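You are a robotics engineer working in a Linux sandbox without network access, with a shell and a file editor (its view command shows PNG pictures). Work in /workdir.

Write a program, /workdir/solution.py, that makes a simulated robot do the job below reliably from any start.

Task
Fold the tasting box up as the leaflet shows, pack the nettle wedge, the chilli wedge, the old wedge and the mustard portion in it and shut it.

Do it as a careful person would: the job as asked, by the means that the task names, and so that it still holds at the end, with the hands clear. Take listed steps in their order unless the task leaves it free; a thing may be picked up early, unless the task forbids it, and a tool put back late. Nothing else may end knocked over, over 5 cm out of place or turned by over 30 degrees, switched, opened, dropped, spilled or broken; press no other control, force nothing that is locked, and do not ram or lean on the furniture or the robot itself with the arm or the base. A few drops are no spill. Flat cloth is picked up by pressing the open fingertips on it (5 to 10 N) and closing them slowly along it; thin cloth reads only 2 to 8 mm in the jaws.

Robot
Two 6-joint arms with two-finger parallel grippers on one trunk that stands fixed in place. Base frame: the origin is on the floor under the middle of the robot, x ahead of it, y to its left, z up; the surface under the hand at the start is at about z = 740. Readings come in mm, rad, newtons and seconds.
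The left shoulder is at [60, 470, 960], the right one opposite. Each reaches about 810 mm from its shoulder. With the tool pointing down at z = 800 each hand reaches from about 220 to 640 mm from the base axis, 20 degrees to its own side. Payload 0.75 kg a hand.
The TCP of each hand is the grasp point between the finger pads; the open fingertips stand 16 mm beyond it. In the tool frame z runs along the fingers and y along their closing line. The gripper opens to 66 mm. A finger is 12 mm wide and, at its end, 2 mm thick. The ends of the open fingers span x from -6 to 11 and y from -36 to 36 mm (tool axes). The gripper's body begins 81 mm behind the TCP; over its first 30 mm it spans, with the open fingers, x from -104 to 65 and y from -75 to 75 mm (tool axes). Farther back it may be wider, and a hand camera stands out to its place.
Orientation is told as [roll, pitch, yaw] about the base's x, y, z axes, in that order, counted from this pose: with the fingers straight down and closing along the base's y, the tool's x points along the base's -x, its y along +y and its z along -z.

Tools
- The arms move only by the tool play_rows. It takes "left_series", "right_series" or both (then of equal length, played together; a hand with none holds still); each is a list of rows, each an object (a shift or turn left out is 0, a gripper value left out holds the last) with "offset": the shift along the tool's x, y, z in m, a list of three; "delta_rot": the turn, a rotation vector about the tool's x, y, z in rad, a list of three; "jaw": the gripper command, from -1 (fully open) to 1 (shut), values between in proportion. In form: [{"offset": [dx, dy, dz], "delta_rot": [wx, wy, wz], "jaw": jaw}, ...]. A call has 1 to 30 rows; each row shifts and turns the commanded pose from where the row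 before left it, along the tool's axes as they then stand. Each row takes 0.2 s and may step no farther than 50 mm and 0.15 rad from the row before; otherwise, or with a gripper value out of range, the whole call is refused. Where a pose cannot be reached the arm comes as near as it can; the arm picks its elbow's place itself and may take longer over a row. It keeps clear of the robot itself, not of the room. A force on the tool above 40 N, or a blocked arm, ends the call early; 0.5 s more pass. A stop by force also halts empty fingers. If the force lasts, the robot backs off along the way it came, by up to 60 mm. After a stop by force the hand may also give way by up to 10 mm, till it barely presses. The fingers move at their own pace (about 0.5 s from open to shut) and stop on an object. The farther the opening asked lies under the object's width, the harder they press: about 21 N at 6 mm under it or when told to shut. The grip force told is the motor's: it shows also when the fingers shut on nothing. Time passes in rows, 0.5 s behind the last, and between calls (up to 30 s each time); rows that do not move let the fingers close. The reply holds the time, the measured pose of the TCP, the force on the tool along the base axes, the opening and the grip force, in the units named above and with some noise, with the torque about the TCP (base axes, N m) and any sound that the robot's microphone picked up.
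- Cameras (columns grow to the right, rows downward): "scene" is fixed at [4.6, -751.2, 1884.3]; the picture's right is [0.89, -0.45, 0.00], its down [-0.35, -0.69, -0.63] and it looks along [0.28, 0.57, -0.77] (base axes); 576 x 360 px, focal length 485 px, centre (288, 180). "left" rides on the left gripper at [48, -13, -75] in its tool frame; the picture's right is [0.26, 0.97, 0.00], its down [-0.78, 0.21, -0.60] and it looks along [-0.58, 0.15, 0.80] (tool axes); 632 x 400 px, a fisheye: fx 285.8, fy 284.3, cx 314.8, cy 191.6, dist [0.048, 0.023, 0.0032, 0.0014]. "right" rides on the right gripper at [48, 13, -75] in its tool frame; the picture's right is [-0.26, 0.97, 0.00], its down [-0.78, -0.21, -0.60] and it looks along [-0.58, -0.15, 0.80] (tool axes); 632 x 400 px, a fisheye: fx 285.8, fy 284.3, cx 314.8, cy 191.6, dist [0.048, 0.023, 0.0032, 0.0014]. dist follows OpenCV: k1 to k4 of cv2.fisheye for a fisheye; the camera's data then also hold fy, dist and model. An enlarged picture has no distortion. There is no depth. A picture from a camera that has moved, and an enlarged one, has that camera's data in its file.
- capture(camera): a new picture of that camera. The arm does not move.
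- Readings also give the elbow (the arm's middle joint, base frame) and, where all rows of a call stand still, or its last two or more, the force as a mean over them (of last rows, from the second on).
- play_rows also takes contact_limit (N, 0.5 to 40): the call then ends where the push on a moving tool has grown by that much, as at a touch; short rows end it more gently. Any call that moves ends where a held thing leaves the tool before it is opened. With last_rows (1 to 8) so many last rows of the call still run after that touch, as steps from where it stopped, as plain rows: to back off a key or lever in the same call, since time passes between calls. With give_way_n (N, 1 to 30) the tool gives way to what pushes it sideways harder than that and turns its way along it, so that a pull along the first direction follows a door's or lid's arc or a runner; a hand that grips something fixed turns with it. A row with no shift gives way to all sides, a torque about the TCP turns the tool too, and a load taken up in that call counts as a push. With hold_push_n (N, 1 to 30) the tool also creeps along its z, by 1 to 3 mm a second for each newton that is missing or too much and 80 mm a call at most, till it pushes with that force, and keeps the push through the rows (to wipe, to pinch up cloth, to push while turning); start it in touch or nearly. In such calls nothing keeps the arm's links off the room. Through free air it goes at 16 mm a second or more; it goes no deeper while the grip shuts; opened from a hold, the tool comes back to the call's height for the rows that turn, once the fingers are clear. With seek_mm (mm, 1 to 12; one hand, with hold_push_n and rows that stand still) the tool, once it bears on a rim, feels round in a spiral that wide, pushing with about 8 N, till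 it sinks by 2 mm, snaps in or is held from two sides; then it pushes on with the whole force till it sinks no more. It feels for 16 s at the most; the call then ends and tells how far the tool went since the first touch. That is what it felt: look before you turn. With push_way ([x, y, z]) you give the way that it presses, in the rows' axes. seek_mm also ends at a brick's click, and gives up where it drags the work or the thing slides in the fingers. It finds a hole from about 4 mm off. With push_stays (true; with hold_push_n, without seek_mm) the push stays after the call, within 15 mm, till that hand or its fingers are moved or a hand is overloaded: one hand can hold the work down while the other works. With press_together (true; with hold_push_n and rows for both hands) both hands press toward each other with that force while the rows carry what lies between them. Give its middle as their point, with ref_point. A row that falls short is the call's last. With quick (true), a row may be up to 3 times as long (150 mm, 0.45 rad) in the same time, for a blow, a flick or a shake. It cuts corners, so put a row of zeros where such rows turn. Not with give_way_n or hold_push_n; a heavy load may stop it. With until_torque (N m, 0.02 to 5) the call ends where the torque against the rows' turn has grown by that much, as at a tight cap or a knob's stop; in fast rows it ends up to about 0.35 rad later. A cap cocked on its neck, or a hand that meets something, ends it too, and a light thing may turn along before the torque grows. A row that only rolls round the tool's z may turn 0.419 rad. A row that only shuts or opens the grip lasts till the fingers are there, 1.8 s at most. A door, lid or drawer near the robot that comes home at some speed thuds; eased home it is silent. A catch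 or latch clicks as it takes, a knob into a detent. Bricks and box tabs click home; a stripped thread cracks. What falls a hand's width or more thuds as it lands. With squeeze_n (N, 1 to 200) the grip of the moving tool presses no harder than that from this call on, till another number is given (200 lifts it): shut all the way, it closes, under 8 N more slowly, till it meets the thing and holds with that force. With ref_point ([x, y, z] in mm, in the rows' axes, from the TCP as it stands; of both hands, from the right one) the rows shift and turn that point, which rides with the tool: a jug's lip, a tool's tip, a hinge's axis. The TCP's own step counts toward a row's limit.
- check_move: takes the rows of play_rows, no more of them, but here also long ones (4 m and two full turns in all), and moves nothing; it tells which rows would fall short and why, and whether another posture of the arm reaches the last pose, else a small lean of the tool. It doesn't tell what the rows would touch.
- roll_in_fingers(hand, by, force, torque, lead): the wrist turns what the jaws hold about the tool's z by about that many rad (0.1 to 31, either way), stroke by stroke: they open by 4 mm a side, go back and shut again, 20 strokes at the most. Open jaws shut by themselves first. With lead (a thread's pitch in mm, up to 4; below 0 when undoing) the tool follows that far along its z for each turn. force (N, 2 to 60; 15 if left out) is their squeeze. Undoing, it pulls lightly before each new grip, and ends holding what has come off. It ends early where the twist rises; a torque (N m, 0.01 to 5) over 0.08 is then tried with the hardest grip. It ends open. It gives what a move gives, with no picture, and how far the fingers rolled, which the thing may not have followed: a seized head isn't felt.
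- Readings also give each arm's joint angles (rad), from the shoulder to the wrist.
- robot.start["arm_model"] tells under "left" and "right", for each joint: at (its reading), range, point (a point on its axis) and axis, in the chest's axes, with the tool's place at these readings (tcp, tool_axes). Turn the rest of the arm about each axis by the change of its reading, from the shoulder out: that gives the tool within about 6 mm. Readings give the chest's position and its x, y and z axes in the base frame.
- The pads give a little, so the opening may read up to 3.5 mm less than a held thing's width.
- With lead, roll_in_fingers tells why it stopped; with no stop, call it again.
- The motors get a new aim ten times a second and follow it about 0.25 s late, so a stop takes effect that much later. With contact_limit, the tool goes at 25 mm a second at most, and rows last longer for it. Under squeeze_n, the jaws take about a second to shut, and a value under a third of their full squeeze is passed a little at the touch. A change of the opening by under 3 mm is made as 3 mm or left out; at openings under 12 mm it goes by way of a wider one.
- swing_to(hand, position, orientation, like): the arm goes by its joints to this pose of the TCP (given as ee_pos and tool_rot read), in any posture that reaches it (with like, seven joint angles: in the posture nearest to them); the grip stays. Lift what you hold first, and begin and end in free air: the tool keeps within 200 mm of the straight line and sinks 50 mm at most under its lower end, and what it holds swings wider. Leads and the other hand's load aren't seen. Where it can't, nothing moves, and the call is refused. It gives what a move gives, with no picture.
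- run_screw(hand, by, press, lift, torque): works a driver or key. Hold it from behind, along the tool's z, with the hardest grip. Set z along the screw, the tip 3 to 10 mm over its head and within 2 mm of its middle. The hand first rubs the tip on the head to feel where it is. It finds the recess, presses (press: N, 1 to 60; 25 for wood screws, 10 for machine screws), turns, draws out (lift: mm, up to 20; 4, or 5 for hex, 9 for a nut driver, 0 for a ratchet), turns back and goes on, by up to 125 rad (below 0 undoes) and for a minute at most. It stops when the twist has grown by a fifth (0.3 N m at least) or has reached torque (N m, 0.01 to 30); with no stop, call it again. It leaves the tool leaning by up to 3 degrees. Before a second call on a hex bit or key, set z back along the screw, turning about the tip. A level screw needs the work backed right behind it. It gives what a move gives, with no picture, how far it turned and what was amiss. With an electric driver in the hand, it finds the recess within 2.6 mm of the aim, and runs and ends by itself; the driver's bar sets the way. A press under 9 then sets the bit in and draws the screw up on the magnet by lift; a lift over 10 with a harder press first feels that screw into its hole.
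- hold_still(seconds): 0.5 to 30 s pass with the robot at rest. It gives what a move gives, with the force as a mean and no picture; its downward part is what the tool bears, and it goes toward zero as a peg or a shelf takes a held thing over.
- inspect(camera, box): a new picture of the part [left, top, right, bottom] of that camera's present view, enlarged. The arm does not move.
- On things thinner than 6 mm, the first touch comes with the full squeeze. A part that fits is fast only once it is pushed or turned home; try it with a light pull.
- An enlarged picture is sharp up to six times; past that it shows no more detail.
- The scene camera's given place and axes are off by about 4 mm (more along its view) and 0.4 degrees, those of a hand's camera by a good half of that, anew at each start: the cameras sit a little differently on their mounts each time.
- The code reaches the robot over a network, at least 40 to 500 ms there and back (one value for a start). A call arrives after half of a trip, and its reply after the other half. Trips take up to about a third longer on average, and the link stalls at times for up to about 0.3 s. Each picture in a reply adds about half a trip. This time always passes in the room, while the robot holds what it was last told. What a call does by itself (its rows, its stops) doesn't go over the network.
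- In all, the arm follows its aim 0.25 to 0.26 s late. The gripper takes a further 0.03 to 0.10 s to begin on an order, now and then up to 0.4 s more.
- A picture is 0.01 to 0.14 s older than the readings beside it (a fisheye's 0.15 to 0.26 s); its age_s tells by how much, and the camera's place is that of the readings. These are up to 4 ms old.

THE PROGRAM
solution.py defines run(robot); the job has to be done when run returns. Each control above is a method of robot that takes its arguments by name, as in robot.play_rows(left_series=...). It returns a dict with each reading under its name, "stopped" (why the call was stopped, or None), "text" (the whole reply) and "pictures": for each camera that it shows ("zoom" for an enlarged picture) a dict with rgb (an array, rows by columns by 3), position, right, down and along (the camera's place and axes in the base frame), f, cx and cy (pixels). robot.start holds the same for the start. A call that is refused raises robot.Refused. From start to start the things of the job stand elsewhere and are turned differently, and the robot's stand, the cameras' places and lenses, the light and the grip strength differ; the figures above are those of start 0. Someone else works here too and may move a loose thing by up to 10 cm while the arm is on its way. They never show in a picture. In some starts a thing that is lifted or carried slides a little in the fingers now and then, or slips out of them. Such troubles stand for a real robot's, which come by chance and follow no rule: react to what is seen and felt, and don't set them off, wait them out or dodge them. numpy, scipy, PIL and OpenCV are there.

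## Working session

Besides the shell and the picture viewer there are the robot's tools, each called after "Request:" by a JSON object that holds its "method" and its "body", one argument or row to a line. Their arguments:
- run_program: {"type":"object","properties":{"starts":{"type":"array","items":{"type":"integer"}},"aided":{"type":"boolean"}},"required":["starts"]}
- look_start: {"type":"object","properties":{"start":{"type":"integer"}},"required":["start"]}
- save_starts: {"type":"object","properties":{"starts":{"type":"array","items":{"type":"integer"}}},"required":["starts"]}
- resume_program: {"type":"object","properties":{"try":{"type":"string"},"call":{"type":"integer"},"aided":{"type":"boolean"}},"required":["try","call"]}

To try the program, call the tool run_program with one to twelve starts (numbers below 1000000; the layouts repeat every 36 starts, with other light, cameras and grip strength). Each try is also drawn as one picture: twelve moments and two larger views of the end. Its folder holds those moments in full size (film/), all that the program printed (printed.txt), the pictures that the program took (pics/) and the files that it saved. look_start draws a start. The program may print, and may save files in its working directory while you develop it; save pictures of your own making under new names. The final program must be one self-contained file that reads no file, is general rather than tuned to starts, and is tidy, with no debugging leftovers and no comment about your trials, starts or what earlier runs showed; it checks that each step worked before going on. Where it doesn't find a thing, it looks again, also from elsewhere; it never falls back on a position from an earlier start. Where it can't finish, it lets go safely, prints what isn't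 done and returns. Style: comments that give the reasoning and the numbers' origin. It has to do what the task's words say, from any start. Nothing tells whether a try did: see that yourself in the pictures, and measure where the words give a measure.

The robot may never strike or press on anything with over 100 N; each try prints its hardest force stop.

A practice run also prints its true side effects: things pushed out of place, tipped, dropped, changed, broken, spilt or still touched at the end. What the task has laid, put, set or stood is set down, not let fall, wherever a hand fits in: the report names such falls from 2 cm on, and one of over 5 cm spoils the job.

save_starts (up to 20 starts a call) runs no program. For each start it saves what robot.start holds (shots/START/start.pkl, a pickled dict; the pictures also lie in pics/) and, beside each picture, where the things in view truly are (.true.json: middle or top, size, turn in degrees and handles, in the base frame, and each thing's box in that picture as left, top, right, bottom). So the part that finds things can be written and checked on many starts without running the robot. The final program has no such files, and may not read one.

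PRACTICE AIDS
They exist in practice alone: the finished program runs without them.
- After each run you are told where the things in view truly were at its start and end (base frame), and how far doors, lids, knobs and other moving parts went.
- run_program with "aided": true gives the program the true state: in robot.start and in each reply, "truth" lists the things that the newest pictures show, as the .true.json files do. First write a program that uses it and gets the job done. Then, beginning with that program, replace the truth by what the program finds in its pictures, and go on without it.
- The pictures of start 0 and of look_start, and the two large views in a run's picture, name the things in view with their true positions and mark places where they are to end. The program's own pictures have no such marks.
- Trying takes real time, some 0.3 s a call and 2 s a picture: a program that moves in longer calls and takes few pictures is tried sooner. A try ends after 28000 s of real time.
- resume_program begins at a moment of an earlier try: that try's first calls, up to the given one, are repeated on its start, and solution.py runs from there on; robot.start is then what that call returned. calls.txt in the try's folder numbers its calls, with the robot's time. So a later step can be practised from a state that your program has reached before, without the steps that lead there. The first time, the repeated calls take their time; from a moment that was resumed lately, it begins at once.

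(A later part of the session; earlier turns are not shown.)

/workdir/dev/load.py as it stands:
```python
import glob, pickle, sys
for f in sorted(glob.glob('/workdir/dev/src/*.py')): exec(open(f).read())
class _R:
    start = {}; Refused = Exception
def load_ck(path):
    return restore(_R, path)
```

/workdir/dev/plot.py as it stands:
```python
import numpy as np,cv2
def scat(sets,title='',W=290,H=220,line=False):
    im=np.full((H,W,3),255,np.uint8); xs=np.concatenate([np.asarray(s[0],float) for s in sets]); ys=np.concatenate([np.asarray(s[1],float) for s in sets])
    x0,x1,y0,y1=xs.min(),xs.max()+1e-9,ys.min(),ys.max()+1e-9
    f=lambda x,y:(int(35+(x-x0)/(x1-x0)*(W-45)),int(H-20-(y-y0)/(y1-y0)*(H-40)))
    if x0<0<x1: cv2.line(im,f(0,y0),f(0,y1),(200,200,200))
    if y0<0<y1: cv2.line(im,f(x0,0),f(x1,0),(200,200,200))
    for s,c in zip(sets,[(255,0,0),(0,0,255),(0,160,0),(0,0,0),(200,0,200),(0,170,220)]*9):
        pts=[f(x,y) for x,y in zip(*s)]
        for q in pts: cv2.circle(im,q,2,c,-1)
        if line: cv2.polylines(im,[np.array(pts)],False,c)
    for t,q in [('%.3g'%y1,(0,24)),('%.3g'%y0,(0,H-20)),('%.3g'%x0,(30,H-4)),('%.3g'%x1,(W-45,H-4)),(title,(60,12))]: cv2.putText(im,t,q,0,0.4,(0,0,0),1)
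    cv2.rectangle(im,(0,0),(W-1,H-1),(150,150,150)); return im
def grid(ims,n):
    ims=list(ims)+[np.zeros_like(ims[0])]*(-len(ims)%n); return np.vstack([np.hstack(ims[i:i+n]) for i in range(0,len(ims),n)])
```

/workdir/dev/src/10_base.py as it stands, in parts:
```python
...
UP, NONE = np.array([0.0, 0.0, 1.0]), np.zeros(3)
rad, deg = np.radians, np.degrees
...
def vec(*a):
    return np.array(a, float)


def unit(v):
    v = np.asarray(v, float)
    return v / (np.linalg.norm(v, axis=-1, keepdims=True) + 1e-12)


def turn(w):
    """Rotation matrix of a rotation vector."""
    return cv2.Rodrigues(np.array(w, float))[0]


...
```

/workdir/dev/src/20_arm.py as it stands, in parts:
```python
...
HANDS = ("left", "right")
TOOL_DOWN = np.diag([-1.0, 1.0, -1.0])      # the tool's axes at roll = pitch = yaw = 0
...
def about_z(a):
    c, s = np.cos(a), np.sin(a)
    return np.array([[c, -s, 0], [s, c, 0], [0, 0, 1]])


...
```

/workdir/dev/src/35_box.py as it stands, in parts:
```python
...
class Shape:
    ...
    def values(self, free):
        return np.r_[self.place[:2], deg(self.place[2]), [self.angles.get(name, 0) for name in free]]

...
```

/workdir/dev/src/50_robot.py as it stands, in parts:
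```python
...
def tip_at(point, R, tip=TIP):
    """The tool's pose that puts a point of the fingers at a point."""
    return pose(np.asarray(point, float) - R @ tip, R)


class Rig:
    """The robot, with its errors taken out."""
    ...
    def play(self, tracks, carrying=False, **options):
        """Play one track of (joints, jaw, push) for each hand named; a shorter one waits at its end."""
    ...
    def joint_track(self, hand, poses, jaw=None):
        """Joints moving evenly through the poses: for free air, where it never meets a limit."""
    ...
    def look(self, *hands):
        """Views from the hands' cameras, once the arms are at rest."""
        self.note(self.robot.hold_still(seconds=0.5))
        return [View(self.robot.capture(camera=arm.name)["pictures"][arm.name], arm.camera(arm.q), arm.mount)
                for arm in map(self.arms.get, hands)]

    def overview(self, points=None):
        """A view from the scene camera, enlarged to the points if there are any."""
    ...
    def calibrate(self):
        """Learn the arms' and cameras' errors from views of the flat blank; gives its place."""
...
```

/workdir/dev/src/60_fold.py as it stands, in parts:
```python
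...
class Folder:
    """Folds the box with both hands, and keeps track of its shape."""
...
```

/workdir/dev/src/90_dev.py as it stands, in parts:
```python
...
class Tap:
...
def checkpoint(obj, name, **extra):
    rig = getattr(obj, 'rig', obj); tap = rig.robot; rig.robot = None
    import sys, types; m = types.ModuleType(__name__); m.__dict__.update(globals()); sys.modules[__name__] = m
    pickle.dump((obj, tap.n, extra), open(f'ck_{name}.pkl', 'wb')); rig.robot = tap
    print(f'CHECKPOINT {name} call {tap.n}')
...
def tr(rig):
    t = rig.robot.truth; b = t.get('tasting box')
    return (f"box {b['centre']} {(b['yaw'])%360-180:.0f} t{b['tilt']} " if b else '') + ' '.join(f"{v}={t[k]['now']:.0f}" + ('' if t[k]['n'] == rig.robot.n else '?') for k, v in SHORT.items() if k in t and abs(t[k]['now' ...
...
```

```bash
cd /workdir; cat dev/src/70_job.py dev/src/90_dev.py; for e in 33 36 37; do echo "#### e$e"; cat dev/exp/e$e.py; done; cat dev/build.sh dev/p.sh dev/dry.py dev/snaps.py
```

```text
def side(f, name):
    key = name.replace(' ', '_'); ears = {f"{name.split()[0]}_{e}_ear": (-60, 20) for e in ('front', 'back')}
    for k in range(4):
        if f.angle(name) > 9: break
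        f.hold('right', (0, -15), jaw=56, press=26); f.start_fold(name, 70); f.release(); f.see(**{key: (-3, 45)})
    f.hold('right', (0, 22), press=22); f.push_over(name, 43, 152); f.release(); f.see(**{key: (20, 110)}, **ears)
def ears(f):
    f.hold('left', (0, 50), jaw=60, tilt=22, press=22)
    for w in ('far', 'near'): f.fold_ear(w + ' back ear')
    f.release(); f.see(far_side=(70, 100), near_side=(70, 100), far_back_ear=(-30, 120), near_back_ear=(-30, 120))
    f.hold('right', (0, -35), jaw=50, tilt=22, press=22)
    for w in ('far', 'near'): f.fold_ear(w + ' front ear')
    for w in ('far', 'near'): f.nudge(w + ' side')
    f.release(); f.see(far_side=(70, 100), near_side=(70, 100), far_front_ear=(-30, 120), near_front_ear=(-30, 120))
LOCKED = {'front': 89.5, 'top': 81, 'inner': 99, 'near front ear': 90, 'far front ear': 90}
def front(f):
    for k in range(3):
        f.hold('right', (0, -35), jaw=50, tilt=22, press=24); f.lift_edge('front', 109.5); f.release(); f.see(front=(-3, 45))
        if f.angle('front') > 6: break
    checkpoint(f, 'edge')
    if f.angle('front') < 6: raise Trouble('flat')
    f.hold('right', (0, -35), jaw=50, tilt=22, press=24); f.roll_front(); f.release()
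    f.shape.angles.update(LOCKED); f.fixed = list(LOCKED)[1:]; f.see(front=(40, 95))
def bring(f, goal, spots):
    for k in range(3):
        if np.abs((f.shape.place - goal) * (1, 1, 200)).max() < 6: break
        f.slide(goal, spots); f.see()
def wing(f, name):
    key = name.replace(' ', '_')
    for k in range(4):
        if f.angle(name) > 9: break
        f.hold('left', (0, -195), jaw=56, press=26); f.start_fold(name, -280); f.release(); f.see(**{key: (-3, 45)})
    f.hold('left', (0, -232), press=22); f.push_over(name, -255, 157); f.release(); f.see(**{key: (20, 110)})
def flap(f):
    for k in range(4):
        if f.angle('flap') > 9: break
        f.hold('left', (0, -195), jaw=56, press=26); f.start_fold('flap', 0); f.release(); f.see(flap=(-3, 45))
    f.hold('left', (0, -240), press=26); f.push_over('flap', 0, 125); f.release(); f.see(flap=(20, 110))


# ======================= DEV ONLY =======================
import pickle, json, os
np.set_printoptions(precision=1, suppress=True, linewidth=220)
class Tap:
    def __init__(s, robot): s._r = robot; s.n = 0; s.last = robot.start; s.start = robot.start; s.Refused = robot.Refused; s.truth = {}; s.log = []; s.verbose = False
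    def __getattr__(s, name):
        f = getattr(s._r, name)
        def call(**k):
            s.n += 1
            r = f(**k)
            if 'left_ee_pos' in r: s.last = r
            for t in r.get('truth') or []: s.truth[t['name'].replace('tasting box ', '')] = dict(t, n=s.n)
            snd = [l for l in r['text'].split('\n') if 'sound' in l.lower() or 'heard' in l.lower() or 'click' in l.lower()]
            if snd or r['stopped']: print('   call', s.n, name, snd, r['stopped'])
            if 'out of reach' in r['text']: print('   call', s.n, [l for l in r['text'].split('\n') if 'truth' not in l and 'joint' not in l][:12], {a: b for a, b in k.items()} if s.verbose else '')
            return r
        return call
def checkpoint(obj, name, **extra):
    rig = getattr(obj, 'rig', obj); tap = rig.robot; rig.robot = None
    import sys, types; m = types.ModuleType(__name__); m.__dict__.update(globals()); sys.modules[__name__] = m
    pickle.dump((obj, tap.n, extra), open(f'ck_{name}.pkl', 'wb')); rig.robot = tap
    print(f'CHECKPOINT {name} call {tap.n}')
def restore(robot, path):
    class U(pickle.Unpickler):
        def find_class(s, m, n): return globals()[n] if n in globals() and 'numpy' not in m else super().find_class(m, n)
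    obj, n, extra = U(open(path, 'rb')).load(); rig = getattr(obj, 'rig', obj); rig.robot = Tap(robot); rig.robot.n = n; rig.mute = False
    for a in rig.arms.values():
        if not hasattr(a, 'strain'): a.strain = np.zeros(6)
        if not hasattr(a, 'bias'): a.bias = np.zeros(6)
        if not hasattr(a, 'push'): a.push = np.zeros(3)
    return obj, extra
SHORT = {'right side': 'nS', 'left side': 'fS', 'right front ear': 'nFE', 'left front ear': 'fFE', 'right back ear': 'nBE', 'left back ear': 'fBE', 'front wall': 'FW', 'wall top': 'WT', 'inner wall': 'IW', 'back wall': 'BW', 'lid': 'LID', 'right lid wing': 'nW', 'left lid wing': 'fW', 'lid flap': 'FL'}
def tr(rig):
    t = rig.robot.truth; b = t.get('tasting box')
    return (f"box {b['centre']} {(b['yaw'])%360-180:.0f} t{b['tilt']} " if b else '') + ' '.join(f"{v}={t[k]['now']:.0f}" + ('' if t[k]['n'] == rig.robot.n else '?') for k, v in SHORT.items() if k in t and abs(t[k]['now']) > 0.5)
def snap(rig, name, B, lo=(-170, -200, 0), hi=(170, 230, 130)):
    pts = apply(B, [(a, b, c) for a in (lo[0], hi[0]) for b in (lo[1], hi[1]) for c in (lo[2], hi[2])])
    v = rig.overview(pts); im = np.clip(v.rgb[..., ::-1], 0, 255).astype('u1').copy()
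    cv2.putText(im, name, (4, 16), 0, 0.55, (0, 255, 255), 1); cv2.imwrite(f'snap_{rig.robot.n:04d}.png', im)
    return v
def st(rig, hand, B, tag=''):
    a = rig.arms[hand]; Bi = inverse(B)
    print(tag, hand[0], 'aim', apply(Bi, apply(a.tool(a.aim), TIP)), 'tip', apply(Bi, a.tip()), 'w', a.width, 'F', B[:3, :3].T @ a.force, tr(rig))
TRUE = {'right side': 'near side', 'left side': 'far side', 'right front ear': 'near front ear', 'left front ear': 'far front ear', 'right back ear': 'near back ear', 'left back ear': 'far back ear', 'front wall': 'front', 'wall top': 'top', 'inner wall': 'inner', 'back wall': 'back', 'lid': 'lid', 'right lid wing': 'near wing', 'left lid wing': 'far wing', 'lid flap': 'flap'}
def true_angles(rig):
    t = rig.robot.truth; return {v: t[k]['now'] for k, v in TRUE.items() if k in t}
def hand_boxes(jaw):
    b = [('rail', (-22, -75, -98), (22, 75, -73)), ('mount', (-118, -25, -138), (-25, 25, -95)), ('cam', (20, -30, -97), (65, 30, -70)), ('wrist', (-35, -40, -230), (35, 40, -98))]
    for s in (1, -1):
        for z0, z1 in ((8, 16), (-2, 8), (-15, -2), (-30, -15), (-45, -30), (-73, -45)):
            f = min(1, (16 - (0.6 * z0 + 0.4 * z1)) / 73); y = sorted((s * jaw / 2, s * (jaw / 2 + 2 + 25 * f)))
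            b.append(('finger' if z1 > -40 else 'fbase', (-4 - 26 * f, y[0], z0), (10 + 20 * f, y[1], z1)))
    return [n for n, _, _ in b], np.array([l for _, l, _ in b], float), np.array([h for _, _, h in b], float)
_G = np.array([(a, b, c) for a in np.linspace(0, 1, 5) for b in np.linspace(0, 1, 5) for c in np.linspace(0, 1, 5) if sum(x in (0, 1) for x in (a, b, c)) >= 2])
def hand_points(jaw):
    n, lo, hi = hand_boxes(jaw); return np.repeat(n, len(_G)), (lo[:, None] + (hi - lo)[:, None] * _G).reshape(-1, 3)
def to_hand(T, jaw, P):
    n, lo, hi = hand_boxes(jaw); Q = apply(inverse(T), P)[:, None]; d = np.maximum(lo - Q, Q - hi)
    return n, np.linalg.norm(np.maximum(d, 0), axis=2) + np.minimum(d.max(2), 0)
def panel_points(B, angles):
    M = folded(angles); names, P = [], []
    for k, p in PANELS.items():
        c = p.corners + UP * 1.4
        if abs((M[k][2, 2]) - 1) < 1e-3 and abs(M[k][2, 3]) < 1: continue
        e = np.vstack([np.linspace(a, b, int(np.linalg.norm(b - a) / 6) + 2) for a, b in zip(c, np.roll(c, -1, 0))])
        e = np.vstack([e] + [c.mean(0) + (e[::2] - c.mean(0)) * f for f in (0.75, 0.5, 0.25)])
        P.append(apply(B @ M[k], e)); names += [k] * len(e)
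    return np.array(names), (np.vstack(P) if P else np.zeros((0, 3)))
def clearances(rig, state, B=None, angles=None):
    """state: hand -> (q, jaw, push)"""
    out = {}; T = {h: rig.arms[h].tool(state[h][0]) for h in HANDS}
    def put_(k, d): out[k] = min(out.get(k, 999), d)
    for h, o in (HANDS, HANDS[::-1]):
        n, P = hand_points(state[h][1]); P = apply(T[h], P)
        m, d = to_hand(T[o], state[o][1], P); i, j = np.unravel_index(d.argmin(), d.shape); put_(f'{h[0]}.{n[i]}-{o[0]}.{m[j]}', d.min())
        body = n != 'finger'; i = P[body, 2].argmin(); put_(f'{h[0]}.{n[body][i]}-table', P[body, 2].min() - TABLE)
        a = rig.arms[h]; C = apply(a.nominal(state[h][0] + sum(a.loads(state[h][0], state[h][2]))), hand_points(state[h][1])[1])
        put_(f'{h[0]}-platform', np.maximum(C[:, 0] - 180, C[:, 2] - 840).min())
        d = (590 + 0.577 * (P[:, 2] - TABLE) - P[:, 0]) * 0.866 + 999 * (np.abs(P[:, 1]) > 340); put_(f'{h[0]}.{n[d.argmin()]}-leaflet', d.min())
        q = state[h][0]; m = deg(np.minimum(q - Q_MIN, Q_MAX - q)); put_(f'{h[0]}-q{m.argmin() + 1}', m.min()); put_(f'{h[0]}-singular', abs(deg(q[4])))
        put_(f'{h[0]}-reach', 606 - np.linalg.norm(a.links(state[h][0])[1] - a.shoulder))
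        if angles:
            pn, PP = panel_points(B, angles)
            if len(PP):
                m, d = to_hand(T[h], state[h][1], PP); d = d[:, [k != 'finger' for k in m]]; m = [k for k in m if k != 'finger']
                i, j = np.unravel_index(d.argmin(), d.shape); put_(f'{h[0]}.{m[j]}-{pn[i]}', d.min())
    return out
WORST = {}
_play = Rig.play
def _checked(self, tracks, **options):
    if getattr(self, 'watch', True) and isinstance(self.robot, Tap):
        worst = {}; st_ = {h: (a.aim, a.width if a.jaw is None else a.jaw, a.push) for h, a in self.arms.items()}
        B = truthB(self) if 'tasting box' in self.robot.truth else None; ang = true_angles(self) if B is not None else None
        if B is None: B, ang = getattr(self, 'devB', None), getattr(self, 'devang', None)
        for i in range(max(len(t) for t in tracks.values())):
            for h, t in tracks.items():
                s = t[min(i, len(t) - 1)]; st_[h] = (s[0], st_[h][1] if s[1] is None else s[1], s[2] if len(s) > 2 and s[2] is not None else np.zeros(3))
            for k, d in clearances(self, st_, B, ang).items(): worst[k] = min(worst.get(k, 999), d)
        for k, d in worst.items(): WORST[k] = min(WORST.get(k, 999), d)
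        bad = {k: round(d) for k, d in worst.items() if d < (3 if 'finger' in k else 4 if '-q' in k or 'sing' in k else 10)}
        if bad and not getattr(self, 'mute', False) and bad != getattr(self, 'lastbad', None): print('   !! call', self.robot.n + 1, bad)
        self.lastbad = bad
    return _play(self, tracks, **options)
Rig.play = _checked
def shot(rig, hand, name=''):
    im = rig.robot.capture(camera=hand)['pictures'][hand]['rgb'][..., ::-1].copy()
    cv2.putText(im, name, (4, 16), 0, 0.55, (0, 255, 255), 1); cv2.imwrite(f'snap_{rig.robot.n:04d}.png', im)
import traceback, sys
def guarded(f):
    def g(robot):
        try: f(robot)
        except Exception as e: print('EXC', repr(e), [(x.name, x.lineno) for x in traceback.extract_tb(sys.exc_info()[2])][1:])
    return g
def quiet(f):
    """prints go to log.txt, so that the tool's reply stays short"""
    def g(robot):
        out = sys.stdout; sys.stdout = open('log.txt', 'w', buffering=1)
        try: guarded(f)(robot)
        finally: sys.stdout = out
        print(open('log.txt').read()[-200:].split('\n', 1)[-1])
    return g
log = print
def short(k): return {v: SHORT[t] for t, v in TRUE.items()}.get(k, k)
def dev_seen(f, views, shape, ranges):
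    rig = f.rig; t = true_angles(rig); n = rig.robot.n
    print(f'SEE {n} {shape.values([])} n{shape.support}', ' '.join(f"{short(k)}={a:.0f}" + (f"({t[k]:.0f})" if k in t else '') for k, a in shape.angles.items() if k not in f.fixed), tr(rig)[:32] if t else '')
    pickle.dump(dict(views=[(v.lens, v.T, cv2.imencode('.png', np.clip(v.raw, 0, 255).astype('u1'))[1]) for v in views], before=(f.shape.place, f.shape.angles), after=(shape.place, shape.angles), ranges=ranges, fixed=list(f.fixed), truth=t), open(f'see_{n:04d}.pkl', 'wb'))
def dev_note(f, hand, F, tag):
    rig = f.rig; a, b = f.finger(hand, F, -1), f.finger(hand, F, 1); t = rig.robot.truth
    ch = ' '.join(f"{v}={t[k]['now']:.0f}" for k, v in SHORT.items() if k in t and t[k]['n'] == rig.robot.n and abs(t[k]['now'] - f.angle(TRUE[k])) > 2.5 and (not getattr(f, 'only', None) or v in f.only))
    print(f"  {tag}: in({a[0]:.1f},{a[2]:.1f}) out({b[0]:.1f},{b[2]:.1f}) g{rig.robot.last.get(hand + '_grasp_force', 0):.0f} F{F[:3, :3].T @ felt(rig.arms[hand])} {ch}" + (f" TILT{t['tasting box']['tilt']}" if t.get('tasting box', {}).get('tilt', 0) > 1 else ''))
def felt(a):
    J = np.stack([a.loads(a.q, d)[1] for d in np.eye(3)], 1)
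    w = STIFFNESS / STIFFNESS.max()
    return np.linalg.lstsq(J * w[:, None] ** 0.5, (a.aim + a.strain - a.q) * w ** 0.5, rcond=None)[0]
_vinit = View.__init__
def _vi(self, picture, T, mount=None): _vinit(self, picture, T, mount); self.raw = picture['rgb']
View.__init__ = _vi
def truthB(rig):
    b = rig.robot.truth['tasting box']; return flat(b['centre'][0], b['centre'][1], rad(b['yaw'] - 180))
#### e33
def side(f, name):
    key = name.replace(' ', '_'); ears = {f"{name.split()[0]}_{e}_ear": (-60, 20) for e in ('front', 'back')}
    for k in range(4):
        if f.angle(name) > 9: break
        f.hold('right', (0, -15), jaw=56, press=26); f.start_fold(name, 70); f.release(); f.see(**{key: (-3, 45)})
    f.hold('right', (0, 22), press=22); f.push_over(name, 43, 152); f.release(); f.see(**{key: (20, 110)}, **ears)
def ears(f):
    f.hold('left', (0, 50), jaw=60, tilt=22, press=22)
    for w in ('far', 'near'): f.fold_ear(w + ' back ear')
    f.release(); f.see(far_side=(70, 100), near_side=(70, 100), far_back_ear=(-30, 120), near_back_ear=(-30, 120))
    f.hold('right', (0, -35), jaw=50, tilt=22, press=22)
    for w in ('far', 'near'): f.fold_ear(w + ' front ear')
    for w in ('far', 'near'): f.nudge(w + ' side')
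    f.release(); f.see(far_side=(70, 100), near_side=(70, 100), far_front_ear=(-30, 120), near_front_ear=(-30, 120))
LOCKED = {'front': 89.5, 'top': 81, 'inner': 99, 'near front ear': 90, 'far front ear': 90}
def front(f):
    for k in range(3):
        f.hold('right', (0, -35), jaw=50, tilt=22, press=24); f.lift_edge('front', 112.9); f.release(); f.see(front=(-3, 45))
        if f.angle('front') > 6: break
    checkpoint(f, 'edge')
    f.hold('right', (0, -35), jaw=50, tilt=22, press=24); f.roll_front(); f.release()
    f.shape.angles.update(LOCKED); f.fixed = list(LOCKED)[1:]; f.see(front=(40, 95))
def run(robot):
    rig = Rig(Tap(robot)); rig.mute = True
    f = Folder(rig, rig.calibrate()); goal = vec(400, 60, 0) + np.r_[rig.arms['left'].error[6:8], 0]; print(f.shape.values([]), tr(rig))
    for k in range(3):
        if np.abs((f.shape.place - goal) * (1, 1, 200)).max() < 5: break
        f.slide(goal, {'left': (20, 150), 'right': (30, -230)}); f.see()
    checkpoint(f, 'drag')
    side(f, 'far side'); side(f, 'near side')
    checkpoint(f, 'sides')
    ears(f)
    checkpoint(f, 'ears')
    front(f)
    checkpoint(f, 'front')
#### e36
def go(f):
    f.middle = -225
    bring(f, vec(400, 150, 0) + np.r_[f.rig.arms['right'].error[6:8], 0], {'left': (0, 10), 'right': (0, -240)})
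    checkpoint(f, 'left')
    wing(f, 'far wing'); wing(f, 'near wing'); checkpoint(f, 'wings')
    flap(f); checkpoint(f, 'flap')
    f.middle = -50
    bring(f, vec(400, 30, 0), {'left': (0, 10), 'right': (0, -240)})
    checkpoint(f, 'back')
def run(robot):
    f, ex = restore(robot, '/workdir/runs/067_start12/ck_front.pkl'); rig = f.rig; rig.mute = True
    go(f); snap(rig, 'end', f.shape.frame, (-150, -380, 0), (150, 120, 100))
#### e37
def go(f):
    f.only = ('BW', 'LID', 'FL', 'nW', 'fW', 'fBE')
    f.hold('left', (30, 0), press=15, tilt=26); f.raise_lid()
    f.release(); f.shape.angles['back'] = true_angles(f.rig).get('back', 45); print(tr(f.rig))
    checkpoint(f, 'raised')
    f.brace(); f.lower_lid()
def run(robot):
    f, ex = restore(robot, '/workdir/runs/068_start12/ck_back.pkl'); rig = f.rig; rig.mute = True
    snap(rig, 'before', f.shape.frame, (-150, -380, 0), (150, 120, 100))
    go(f); f.withdraw()
    for k in range(3):
        snap(rig, 'end', f.shape.frame, (-120, -150, 0), (120, 150, 120)); print(rig.time, {k: v['now'] for k, v in rig.robot.truth.items() if k in ('lid', 'back wall', 'lid flap')}); rig.note(rig.robot.hold_still(seconds=15))
#!/bin/bash
cd /workdir; cat dev/src/*.py $1 > solution.py; echo 'run = quiet(run)' >> solution.py; python3 -m py_compile solution.py
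#!/bin/bash
# condensed printed.txt of the last run
d=$(ls -d /workdir/runs/* | tail -1); sed -E 's/box \[([0-9]+)\.0, ([-0-9]+)\.0, ([0-9]+)\.0\]/@\1,\2,\3/; s/ +/ /g; s/\[ /[/g' $d/log.txt | sed -E "${1:-s/x/x/}" | cut -c1-230
"""python3 dev/dry.py dev/exp/eN.py : runs the experiment's motions without the robot"""
import sys
exec(open('/workdir/dev/load.py').read())
LIM = {}
def _dry(self, tracks, **o):
    for h, t in tracks.items():
        a = self.arms[h]
        for s in t:
            r = a.row(*s)
            if np.linalg.norm(r['offset']) > 0.05 or np.linalg.norm(r['delta_rot']) > 0.15: print('ROW TOO LONG call', self.robot.n + 1, h, (np.array(r['offset']) * 1000).round(), (np.array(r['delta_rot']) * 1000).round())
            lo, hi = LIM.get(h, (s[0], s[0])); LIM[h] = (np.minimum(lo, s[0]), np.maximum(hi, s[0]))
        a.q = a.aim; a.width = a.width if a.jaw is None else max(a.jaw, 50 if a.jaw == 0 and getattr(self, 'wide0', 1) else 0)
    self.robot.n += 1; self.time = getattr(self, 'time', 0) + 0.7 + 0.2 * max(map(len, tracks.values()))
    return {'text': '', 'stopped': None}
_play = _dry
Rig.note = lambda s, r: r
Tap.hold_still = lambda s, **k: {}
dev_note = snap = shot = checkpoint = lambda *a, **k: None
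AFTER = []
def _see(self, **ranges):
    self.withdraw()
    for k, (lo, hi) in ranges.items():
        k = k.replace('_', ' '); self.shape.angles[k] = -20 if 'ear' in k and lo < -30 and hi < 50 else 18 if hi < 60 else 88
    self.rig.devB, self.rig.devang = self.shape.frame, self.shape.angles
Folder.see = _see
def fresh(place=(400, 60, 0), angles={}):
    rig = Rig.__new__(Rig); st_ = pickle.load(open('/workdir/shots/33/start.pkl', 'rb')); _R.start = st_; Rig.__init__(rig, Tap(_R))
    for h in HANDS: a = rig.arms[h]; a.q = a.solve(rig.rest_pose(h)); a.restart(a.nominal(a.q), a.q)
    f = Folder(rig, Shape(place, angles)); rig.devB, rig.devang = f.shape.frame, f.shape.angles; return f
_solve = Arm.solve
def solve(self, T, near=None):
    q = _solve(self, T, near)
    if q is None:
        q2 = self.joints_for(T, near); print('   no solution', self.name, np.round(T[:3, 3]), None if q2 is None else np.round(deg(q2)))
    return q
Arm.solve = solve
exec(open(sys.argv[1]).read())
try:
    if len(sys.argv) > 2: exec(sys.argv[2])
    else: run(_R)
finally:
    for h, (lo, hi) in LIM.items(): print(h, np.round(deg(lo)), np.round(deg(hi)))
import sys,glob,cv2,numpy as np
exec(open('/workdir/dev/plot.py').read())
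d=sys.argv[1] if len(sys.argv)>1 and sys.argv[1]!='-' else sorted(glob.glob('/workdir/runs/*'))[-1]
fs=sorted(glob.glob(d+'/snap_*.png')); fs=eval('fs['+sys.argv[2]+']') if len(sys.argv)>2 else fs
n=int(sys.argv[3]) if len(sys.argv)>3 else 3; w=int(sys.argv[4]) if len(sys.argv)>4 else 480
cv2.imwrite('/workdir/dev/v.png',grid([cv2.resize(cv2.imread(f),(w,w*5//8),interpolation=cv2.INTER_AREA) for f in fs],n))
```

```bash
cd /workdir; ls runs | tail -20; ls runs/071_start12; ls start0/pics; cat runs/071_start12/log.txt | cut -c1-200; cat dev/leaf.py | head -30; df -h /workdir | tail -1
```

```text
058_start13
059_start13
060_start33
061_start10
061_start14
061_start34
061_start8
062_start12
062_start14
062_start3
062_start34
063_start12
064_start12
065_start12
066_start12
067_start12
068_start12
069_start12
070_start12
071_start12
calls.txt
ck_raised.pkl
film
film.png
log.txt
pics
printed.txt
snap_0531.png
snap_0564.png
snap_0569.png
snap_0580.png
snap_0582.png
snap_0584.png
solution.py
000_left.json
000_left.png
000_right.json
000_right.png
000_scene.json
000_scene.png
  lifted: in(226.0,82.1) out(228.2,82.2) g14 F[ 0.3  1.8 -2.1] fBE=85 BW=10 LID=7 FL=74
  lifted: in(205.7,125.8) out(207.9,126.1) g14 F[-0.3  2.5 -2. ] fBE=85 BW=18 LID=12 FL=69
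  lifted: in(178.8,162.3) out(180.9,162.9) g14 F[-0.8  1.5  0.5] fBE=85 BW=27 LID=14 FL=66
  lifted: in(144.3,194.5) out(146.3,195.4) g14 F[-2.2  2.6 -0. ] fBE=86 BW=38 LID=15 FL=62
  lifted: in(103.3,220.2) out(105.3,221.4) g14 F[-2.7  2.6 -0.8] fBE=87 BW=49 LID=15 FL=59
  lifted: in(56.7,237.6) out(58.6,239.1) g13 F[-0.9  0.7 -1.6] BW=60 LID=17 FL=54
  back: in(177.6,164.8) out(179.9,165.4) g13 F[-2.5  2.8 -3.8] fBE=86 BW=33 LID=7 FL=67
  let go: in(142.9,215.7) out(181.6,226.9) g0 F[-0.8  1.6 -1. ] fBE=86 BW=21 FL=67
box [406.0, 34.0, 741.0] 0 t0 nS=89 fS=90 nBE=83 fBE=86 FW=90 WT=81 IW=98 BW=21 LID=7? nW=92 fW=91? FL=67
CHECKPOINT raised call 548
  brace: in(-10.0,51.7) out(3.2,38.7) g2 F[-0.5 -0.1 -4.4] fBE=86 LID=3 FL=67
  up 26: in(180.7,96.8) out(180.7,96.8) g24 F[-0.3 -0.9 -0.7] BW=28 LID=5 FL=67
  up 50: in(123.5,163.7) out(123.5,163.7) g24 F[-1.   0.3 -0.8] BW=45 LID=9 FL=67
  up 63: in(78.2,179.2) out(78.2,179.2) g24 F[-1.3  0.3 -1. ] BW=57 LID=12 FL=67
  up 72: in(40.1,149.2) out(40.1,149.2) g25 F[ 0.6 -0.8  0.3] fBE=86 BW=35 LID=6 fW=91 TILT26
  up 78: in(22.7,103.2) out(22.7,103.2) g24 F[-2.7  0.2 -1.3] fBE=87 BW=50 LID=5 fW=91 TILT17
  up 90: in(3.7,99.4) out(3.7,99.4) g24 F[-3.8  0.1 -1.2] BW=75 LID=5 fW=91 TILT14
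  lid 15: in(-11.6,99.0) out(-11.6,99.0) g24 F[-1.6 -0.5 -0.4] BW=90 LID=5 fW=91 TILT14
  lid 25: in(-13.7,96.0) out(-13.7,96.0) g24 F[-5.5  0.2 -2.1] BW=90 LID=5 fW=91 TILT13
  lid 35: in(-15.8,92.2) out(-15.8,92.2) g24 F[-10.1   2.   -4.9] BW=90 LID=5 fW=91 TILT12
  lid 45: in(-16.2,85.6) out(-16.2,85.6) g24 F[-12.2   1.5  -5.1] BW=90 LID=5 fW=91 TILT10
  lid 55: in(-16.1,78.5) out(-16.1,78.5) g24 F[-14.5   1.7  -6. ] BW=90 LID=5 fW=91 TILT8
  lid 65: in(-22.9,78.5) out(-22.9,78.5) g24 F[-23.    3.2  -9.1] fBE=101 BW=91 LID=5 fW=91 TILT8
  lid 72: in(-28.3,74.4) out(-28.3,74.4) g24 F[-25.9   1.8  -9.5] fBE=113 BW=91 LID=5 fW=91 TILT6
  lid 78: in(-27.9,64.0) out(-27.9,64.0) g24 F[-26.4   1.8  -8.9] fBE=115 BW=91 LID=8 fW=91 TILT3
  lid 84: in(-28.4,54.2) out(-28.4,54.2) g24 F[-25.8   1.2  -8. ] fBE=115 BW=91 LID=11 fW=91
   call 572 play_rows [] stopped in row 14 (left hand): the held thing left the tool; the commanded pose is now the measured one
  horn out: in(-78.2,60.8) out(-78.2,60.8) g24 F[ 0.1  0.1 -1.2] fBE=87 BW=50 LID=6 fW=91 FL=67
  pressed: in(-71.7,40.9) out(-71.7,40.9) g24 F[-3.1  2.1 -5.4] fBE=87 BW=47 LID=6 fW=91 FL=67
  free: in(-80.3,135.6) out(-80.3,135.6) g24 F[-0.2  0.4 -0. ] fBE=87 BW=47 LID=5 fW=91 FL=67
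1118.2 {'lid': 4.3, 'back wall': 38.7, 'lid flap': 67.2}
1133.9 {'lid': 4.3, 'back wall': 38.7, 'lid flap': 67.2}
1149.7 {'lid': 4.3, 'back wall': 38.7, 'lid flap': 67.2}
exec(open('/workdir/dev/load.py').read()); exec(open('/workdir/dev/plot.py').read())
ims=[]
for n in range(36):
    s=pickle.load(open(f'/workdir/shots/{n}/start.pkl','rb')); p=s['pictures']['scene']; v=View(p,camera_pose(p))
    x,y=np.meshgrid(np.arange(900,140,-5.),np.arange(700,-700,-5.),indexing='ij'); X=np.stack([x,y,x*0+740],-1); px=v.project(X).astype('f4')
    im=cv2.remap(p['rgb'][...,::-1].copy(),px[...,0],px[...,1],cv2.INTER_LINEAR)
    o=OUTLINE+(412,60); cv2.polylines(im,[np.c_[(700-o[:,1])/5,(900-o[:,0])/5].astype('i4')],True,(0,0,255))
    for xx in (600,700): cv2.line(im,(90,(900-xx)//5),(190,(900-xx)//5),(255,0,0))
    cv2.putText(im,str(n),(2,14),0,0.5,(0,255,255),1); ims.append(im)
cv2.imwrite('v.png',grid(ims,6))
/dev/vda        252G  2.1G   80G   3% /
```

View /workdir/start0/pics/000_scene.png

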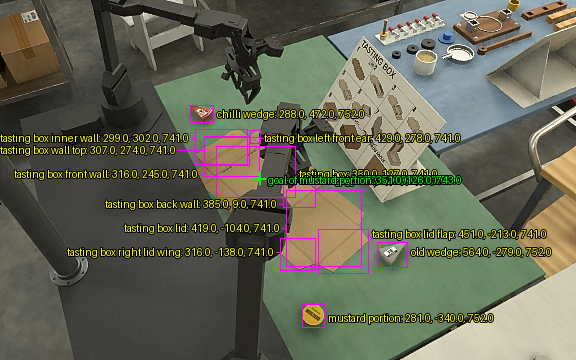

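```bash
cd /workdir
python3 - <<'EOF'
import pickle, json, glob
T=pickle.load(open('dev/alltruth.pkl','rb'))
names={}
for n in T:
    for k in T[n]: names[k]=names.get(k,0)+1
print(names)
for k in T[12]:
    if 'tasting' not in k or k=='tasting box': print(T[12][k])
for n in sorted(T):
    print(n, ' | '.join(f"{k.split()[0]} {v['centre'][0]:.0f},{v['centre'][1]:.0f},{v.get('yaw',0):.0f}" for k,v in T[n].items() if ('tasting' not in k or k=='tasting box') and 'goal' not in k))
EOF
cat dev/load.py dev/plot.py; ls shots/12 shots/12/* | head -20
```

```text
{'tasting box': 36, 'nettle wedge': 36, 'tasting box inside': 36, 'chilli wedge': 36, 'old wedge': 36, 'mustard portion': 36, 'tasting box right lid wing': 34, 'tasting box lid': 32, 'tasting box right back ear': 34, 'tasting box back wall': 35, 'tasting box front wall': 35, 'tasting box wall top': 34, 'tasting box left front ear': 21, 'tasting box inner wall': 30, 'tasting box left side': 13, 'tasting box lid flap': 13, 'tasting box left back ear': 5, 'tasting box left lid wing': 11, 'tasting box right front ear': 33, 'tasting box right side': 30}
{'name': 'tasting box', 'centre': [476.0, 30.0, 741.0], 'size': [183.0, 193.0, 3.0], 'yaw': -176.0, 'tilt': 0, 'foot_top_z': [740.0, 743.0], 'box': [61, -2, 247, 176]}
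{'name': 'nettle wedge', 'centre': [631.0, 374.0, 752.0], 'size': [83.0, 53.0, 24.0], 'yaw': 144.0, 'tilt': 0, 'foot_top_z': [740.0, 764.0], 'box': [362, 208, 411, 249]}
{'name': 'chilli wedge', 'centre': [477.0, 384.0, 752.0], 'size': [83.0, 53.0, 24.0], 'yaw': 13.0, 'tilt': 0, 'foot_top_z': [740.0, 764.0], 'box': [419, 121, 444, 162]}
{'name': 'old wedge', 'centre': [637.0, -422.0, 752.0], 'size': [83.0, 53.0, 24.0], 'yaw': 125.0, 'tilt': 0, 'foot_top_z': [740.0, 764.0]}
{'name': 'mustard portion', 'centre': [459.0, -405.0, 752.0], 'size': [53.0, 53.0, 24.0], 'yaw': -174.0, 'tilt': 0, 'foot_top_z': [740.0, 763.0]}
0 tasting 350,127,-164 | nettle 540,332,-100 | chilli 288,472,-60 | old 564,-279,-173 | mustard 281,-340,-65
1 tasting 382,-10,145 | nettle 583,299,155 | chilli 424,317,64 | old 571,-379,147 | mustard 407,-346,40
2 tasting 448,90,-169 | nettle 455,498,-49 | chilli 593,379,-173 | old 676,-387,58 | mustard 359,-387,-62
3 tasting 448,100,-177 | nettle 562,390,-35 | chilli 410,439,139 | old 377,-422,-114 | mustard 697,-453,-32
4 tasting 367,132,-177 | nettle 566,489,43 | chilli 397,421,-165 | old 619,-325,-54 | mustard 343,-352,61
5 tasting 403,104,161 | nettle 531,407,111 | chilli 425,424,-98 | old 579,-427,-113 | mustard 431,-330,-5
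6 tasting 422,-38,146 | nettle 486,273,7 | chilli 300,385,-33 | old 345,-456,77 | mustard 485,-396,-85
7 tasting 471,109,171 | nettle 667,384,-165 | chilli 451,410,-143 | old 529,-438,9 | mustard 418,-361,89
8 tasting 422,58,176 | nettle 663,301,140 | chilli 471,360,60 | old 567,-344,134 | mustard 404,-506,100
9 tasting 411,51,-157 | nettle 592,401,-31 | chilli 604,296,-35 | old 444,-470,-2 | mustard 340,-370,-17
10 tasting 435,76,-171 | nettle 483,387,-156 | chilli 387,391,85 | old 611,-428,-108 | mustard 367,-367,53
11 tasting 437,174,-179 | nettle 508,486,119 | chilli 360,481,129 | old 640,-240,-45 | mustard 326,-333,-83
12 tasting 476,30,-176 | nettle 631,374,144 | chilli 477,384,13 | old 637,-422,125 | mustard 459,-405,-174
13 tasting 413,60,-178 | nettle 641,305,8 | chilli 595,455,-127 | old 450,-440,29 | mustard 578,-346,-155
14 tasting 412,-4,179 | nettle 637,342,44 | chilli 366,346,-72 | old 591,-335,-16 | mustard 565,-430,162
15 tasting 462,97,150 | nettle 606,357,92 | chilli 437,357,36 | old 628,-344,-23 | mustard 424,-311,-35
16 tasting 460,68,171 | nettle 553,407,50 | chilli 323,316,-81 | old 634,-353,119 | mustard 409,-389,-67
17 tasting 441,60,156 | nettle 576,305,-167 | chilli 359,374,-44 | old 469,-383,156 | mustard 621,-387,162
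18 tasting 395,40,-170 | nettle 517,313,-172 | chilli 385,392,17 | old 648,-414,-50 | mustard 492,-418,136
19 tasting 412,-79,-177 | nettle 682,226,-159 | chilli 482,326,-71 | old 643,-499,60 | mustard 409,-524,114
20 tasting 452,59,-175 | nettle 487,437,-114 | chilli 728,390,87 | old 590,-376,6 | mustard 294,-316,75
21 tasting 406,74,153 | nettle 477,370,145 | chilli 322,412,-116 | old 557,-402,85 | mustard 464,-352,117
22 tasting 475,-7,-164 | nettle 528,422,-173 | chilli 402,361,80 | old 619,-557,26 | mustard 504,-433,155
23 tasting 357,64,-169 | nettle 540,306,-150 | chilli 485,514,5 | old 548,-404,-163 | mustard 634,-253,-159
24 tasting 418,20,164 | nettle 374,329,-11 | chilli 559,446,-155 | old 553,-306,161 | mustard 423,-426,114
25 tasting 408,78,151 | nettle 624,346,-57 | chilli 331,430,141 | old 455,-441,132 | mustard 441,-308,134
26 tasting 459,93,179 | nettle 409,360,163 | chilli 619,441,-132 | old 666,-356,-15 | mustard 378,-384,-161
27 tasting 442,58,-172 | nettle 473,410,52 | chilli 343,433,-23 | old 393,-406,-77 | mustard 315,-362,91
28 tasting 442,73,165 | nettle 547,342,-67 | chilli 399,474,-75 | old 571,-259,139 | mustard 597,-462,82
29 tasting 384,142,-169 | nettle 661,315,61 | chilli 322,460,-44 | old 563,-494,117 | mustard 290,-351,29
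30 tasting 405,-7,-160 | nettle 514,293,116 | chilli 323,368,-86 | old 503,-454,125 | mustard 337,-445,21
31 tasting 422,140,-178 | nettle 572,450,12 | chilli 445,492,-47 | old 317,-275,-65 | mustard 363,-468,-114
32 tasting 384,145,162 | nettle 560,416,114 | chilli 331,406,42 | old 394,-336,-78 | mustard 546,-282,40
33 tasting 382,36,179 | nettle 610,443,-72 | chilli 277,322,-84 | old 648,-295,108 | mustard 619,-426,146
34 tasting 477,76,171 | nettle 554,429,-11 | chilli 437,359,164 | old 643,-465,-121 | mustard 536,-506,140
35 tasting 431,54,148 | nettle 637,322,-68 | chilli 415,367,-54 | old 514,-415,-31 | mustard 311,-373,-89
import glob, pickle, sys
for f in sorted(glob.glob('/workdir/dev/src/*.py')): exec(open(f).read())
class _R:
    start = {}; Refused = Exception
def load_ck(path):
    return restore(_R, path)
import numpy as np,cv2
def scat(sets,title='',W=290,H=220,line=False):
    im=np.full((H,W,3),255,np.uint8); xs=np.concatenate([np.asarray(s[0],float) for s in sets]); ys=np.concatenate([np.asarray(s[1],float) for s in sets])
    x0,x1,y0,y1=xs.min(),xs.max()+1e-9,ys.min(),ys.max()+1e-9
    f=lambda x,y:(int(35+(x-x0)/(x1-x0)*(W-45)),int(H-20-(y-y0)/(y1-y0)*(H-40)))
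    if x0<0<x1: cv2.line(im,f(0,y0),f(0,y1),(200,200,200))
    if y0<0<y1: cv2.line(im,f(x0,0),f(x1,0),(200,200,200))
    for s,c in zip(sets,[(255,0,0),(0,0,255),(0,160,0),(0,0,0),(200,0,200),(0,170,220)]*9):
        pts=[f(x,y) for x,y in zip(*s)]
        for q in pts: cv2.circle(im,q,2,c,-1)
        if line: cv2.polylines(im,[np.array(pts)],False,c)
    for t,q in [('%.3g'%y1,(0,24)),('%.3g'%y0,(0,H-20)),('%.3g'%x0,(30,H-4)),('%.3g'%x1,(W-45,H-4)),(title,(60,12))]: cv2.putText(im,t,q,0,0.4,(0,0,0),1)
    cv2.rectangle(im,(0,0),(W-1,H-1),(150,150,150)); return im
def grid(ims,n):
    ims=list(ims)+[np.zeros_like(ims[0])]*(-len(ims)%n); return np.vstack([np.hstack(ims[i:i+n]) for i in range(0,len(ims),n)])
shots/12/start.pkl

shots/12:
pics
start.pkl

shots/12/pics:
000_left.json
000_left.png
000_left.true.json
000_right.json
000_right.png
000_right.true.json
000_scene.json
000_scene.png
000_scene.true.json
```

```bash
cd /workdir; cat > dev/exp/e38.py <<'EOF'
def run(robot):
    rig = Rig(Tap(robot)); rig.mute = True
    f = Folder(rig, rig.calibrate()); print(f.shape.values([]), tr(rig), rig.time)
    checkpoint(f, 'cal')
    out = []
    def keep(tag, v): out.append((tag, v.lens, v.T, v.mount, cv2.imencode('.png', np.clip(v.raw, 0, 255).astype('u1'))[1]))
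    keep('scene', rig.overview())
    for v, h in zip(rig.look(*HANDS), HANDS): keep('rest ' + h, v)
    items = {k: v for k, v in rig.robot.truth.items() if 'wedge' in k or 'portion' in k}
    for a, b in (('nettle wedge', 'old wedge'), ('chilli wedge', 'mustard portion')):
        tracks = {}
        for h, k in zip(HANDS, (a, b)):
            p = vec(*items[k]['centre']); arm = rig.arms[h]; d = unit((p - arm.shoulder) * (1, 1, 0))
            T = tip_at(p - 45 * d + UP * 90, turn(np.cross(d, UP) * rad(12)) @ about_z(np.arctan2(d[1], d[0])) @ TOOL_DOWN)
            tracks[h] = rig.joint_track(h, [T])
        rig.play(tracks)
        for v, k in zip(rig.look(*HANDS), (a, b)): keep(k, v)
    items = {k: v for k, v in rig.robot.truth.items() if 'wedge' in k or 'portion' in k}
    pickle.dump((out, items, f.shape.place, rig.robot.truth['tasting box']), open('items.pkl', 'wb'))
EOF
dev/build.sh dev/exp/e38.py
```

```text
(no output)
```

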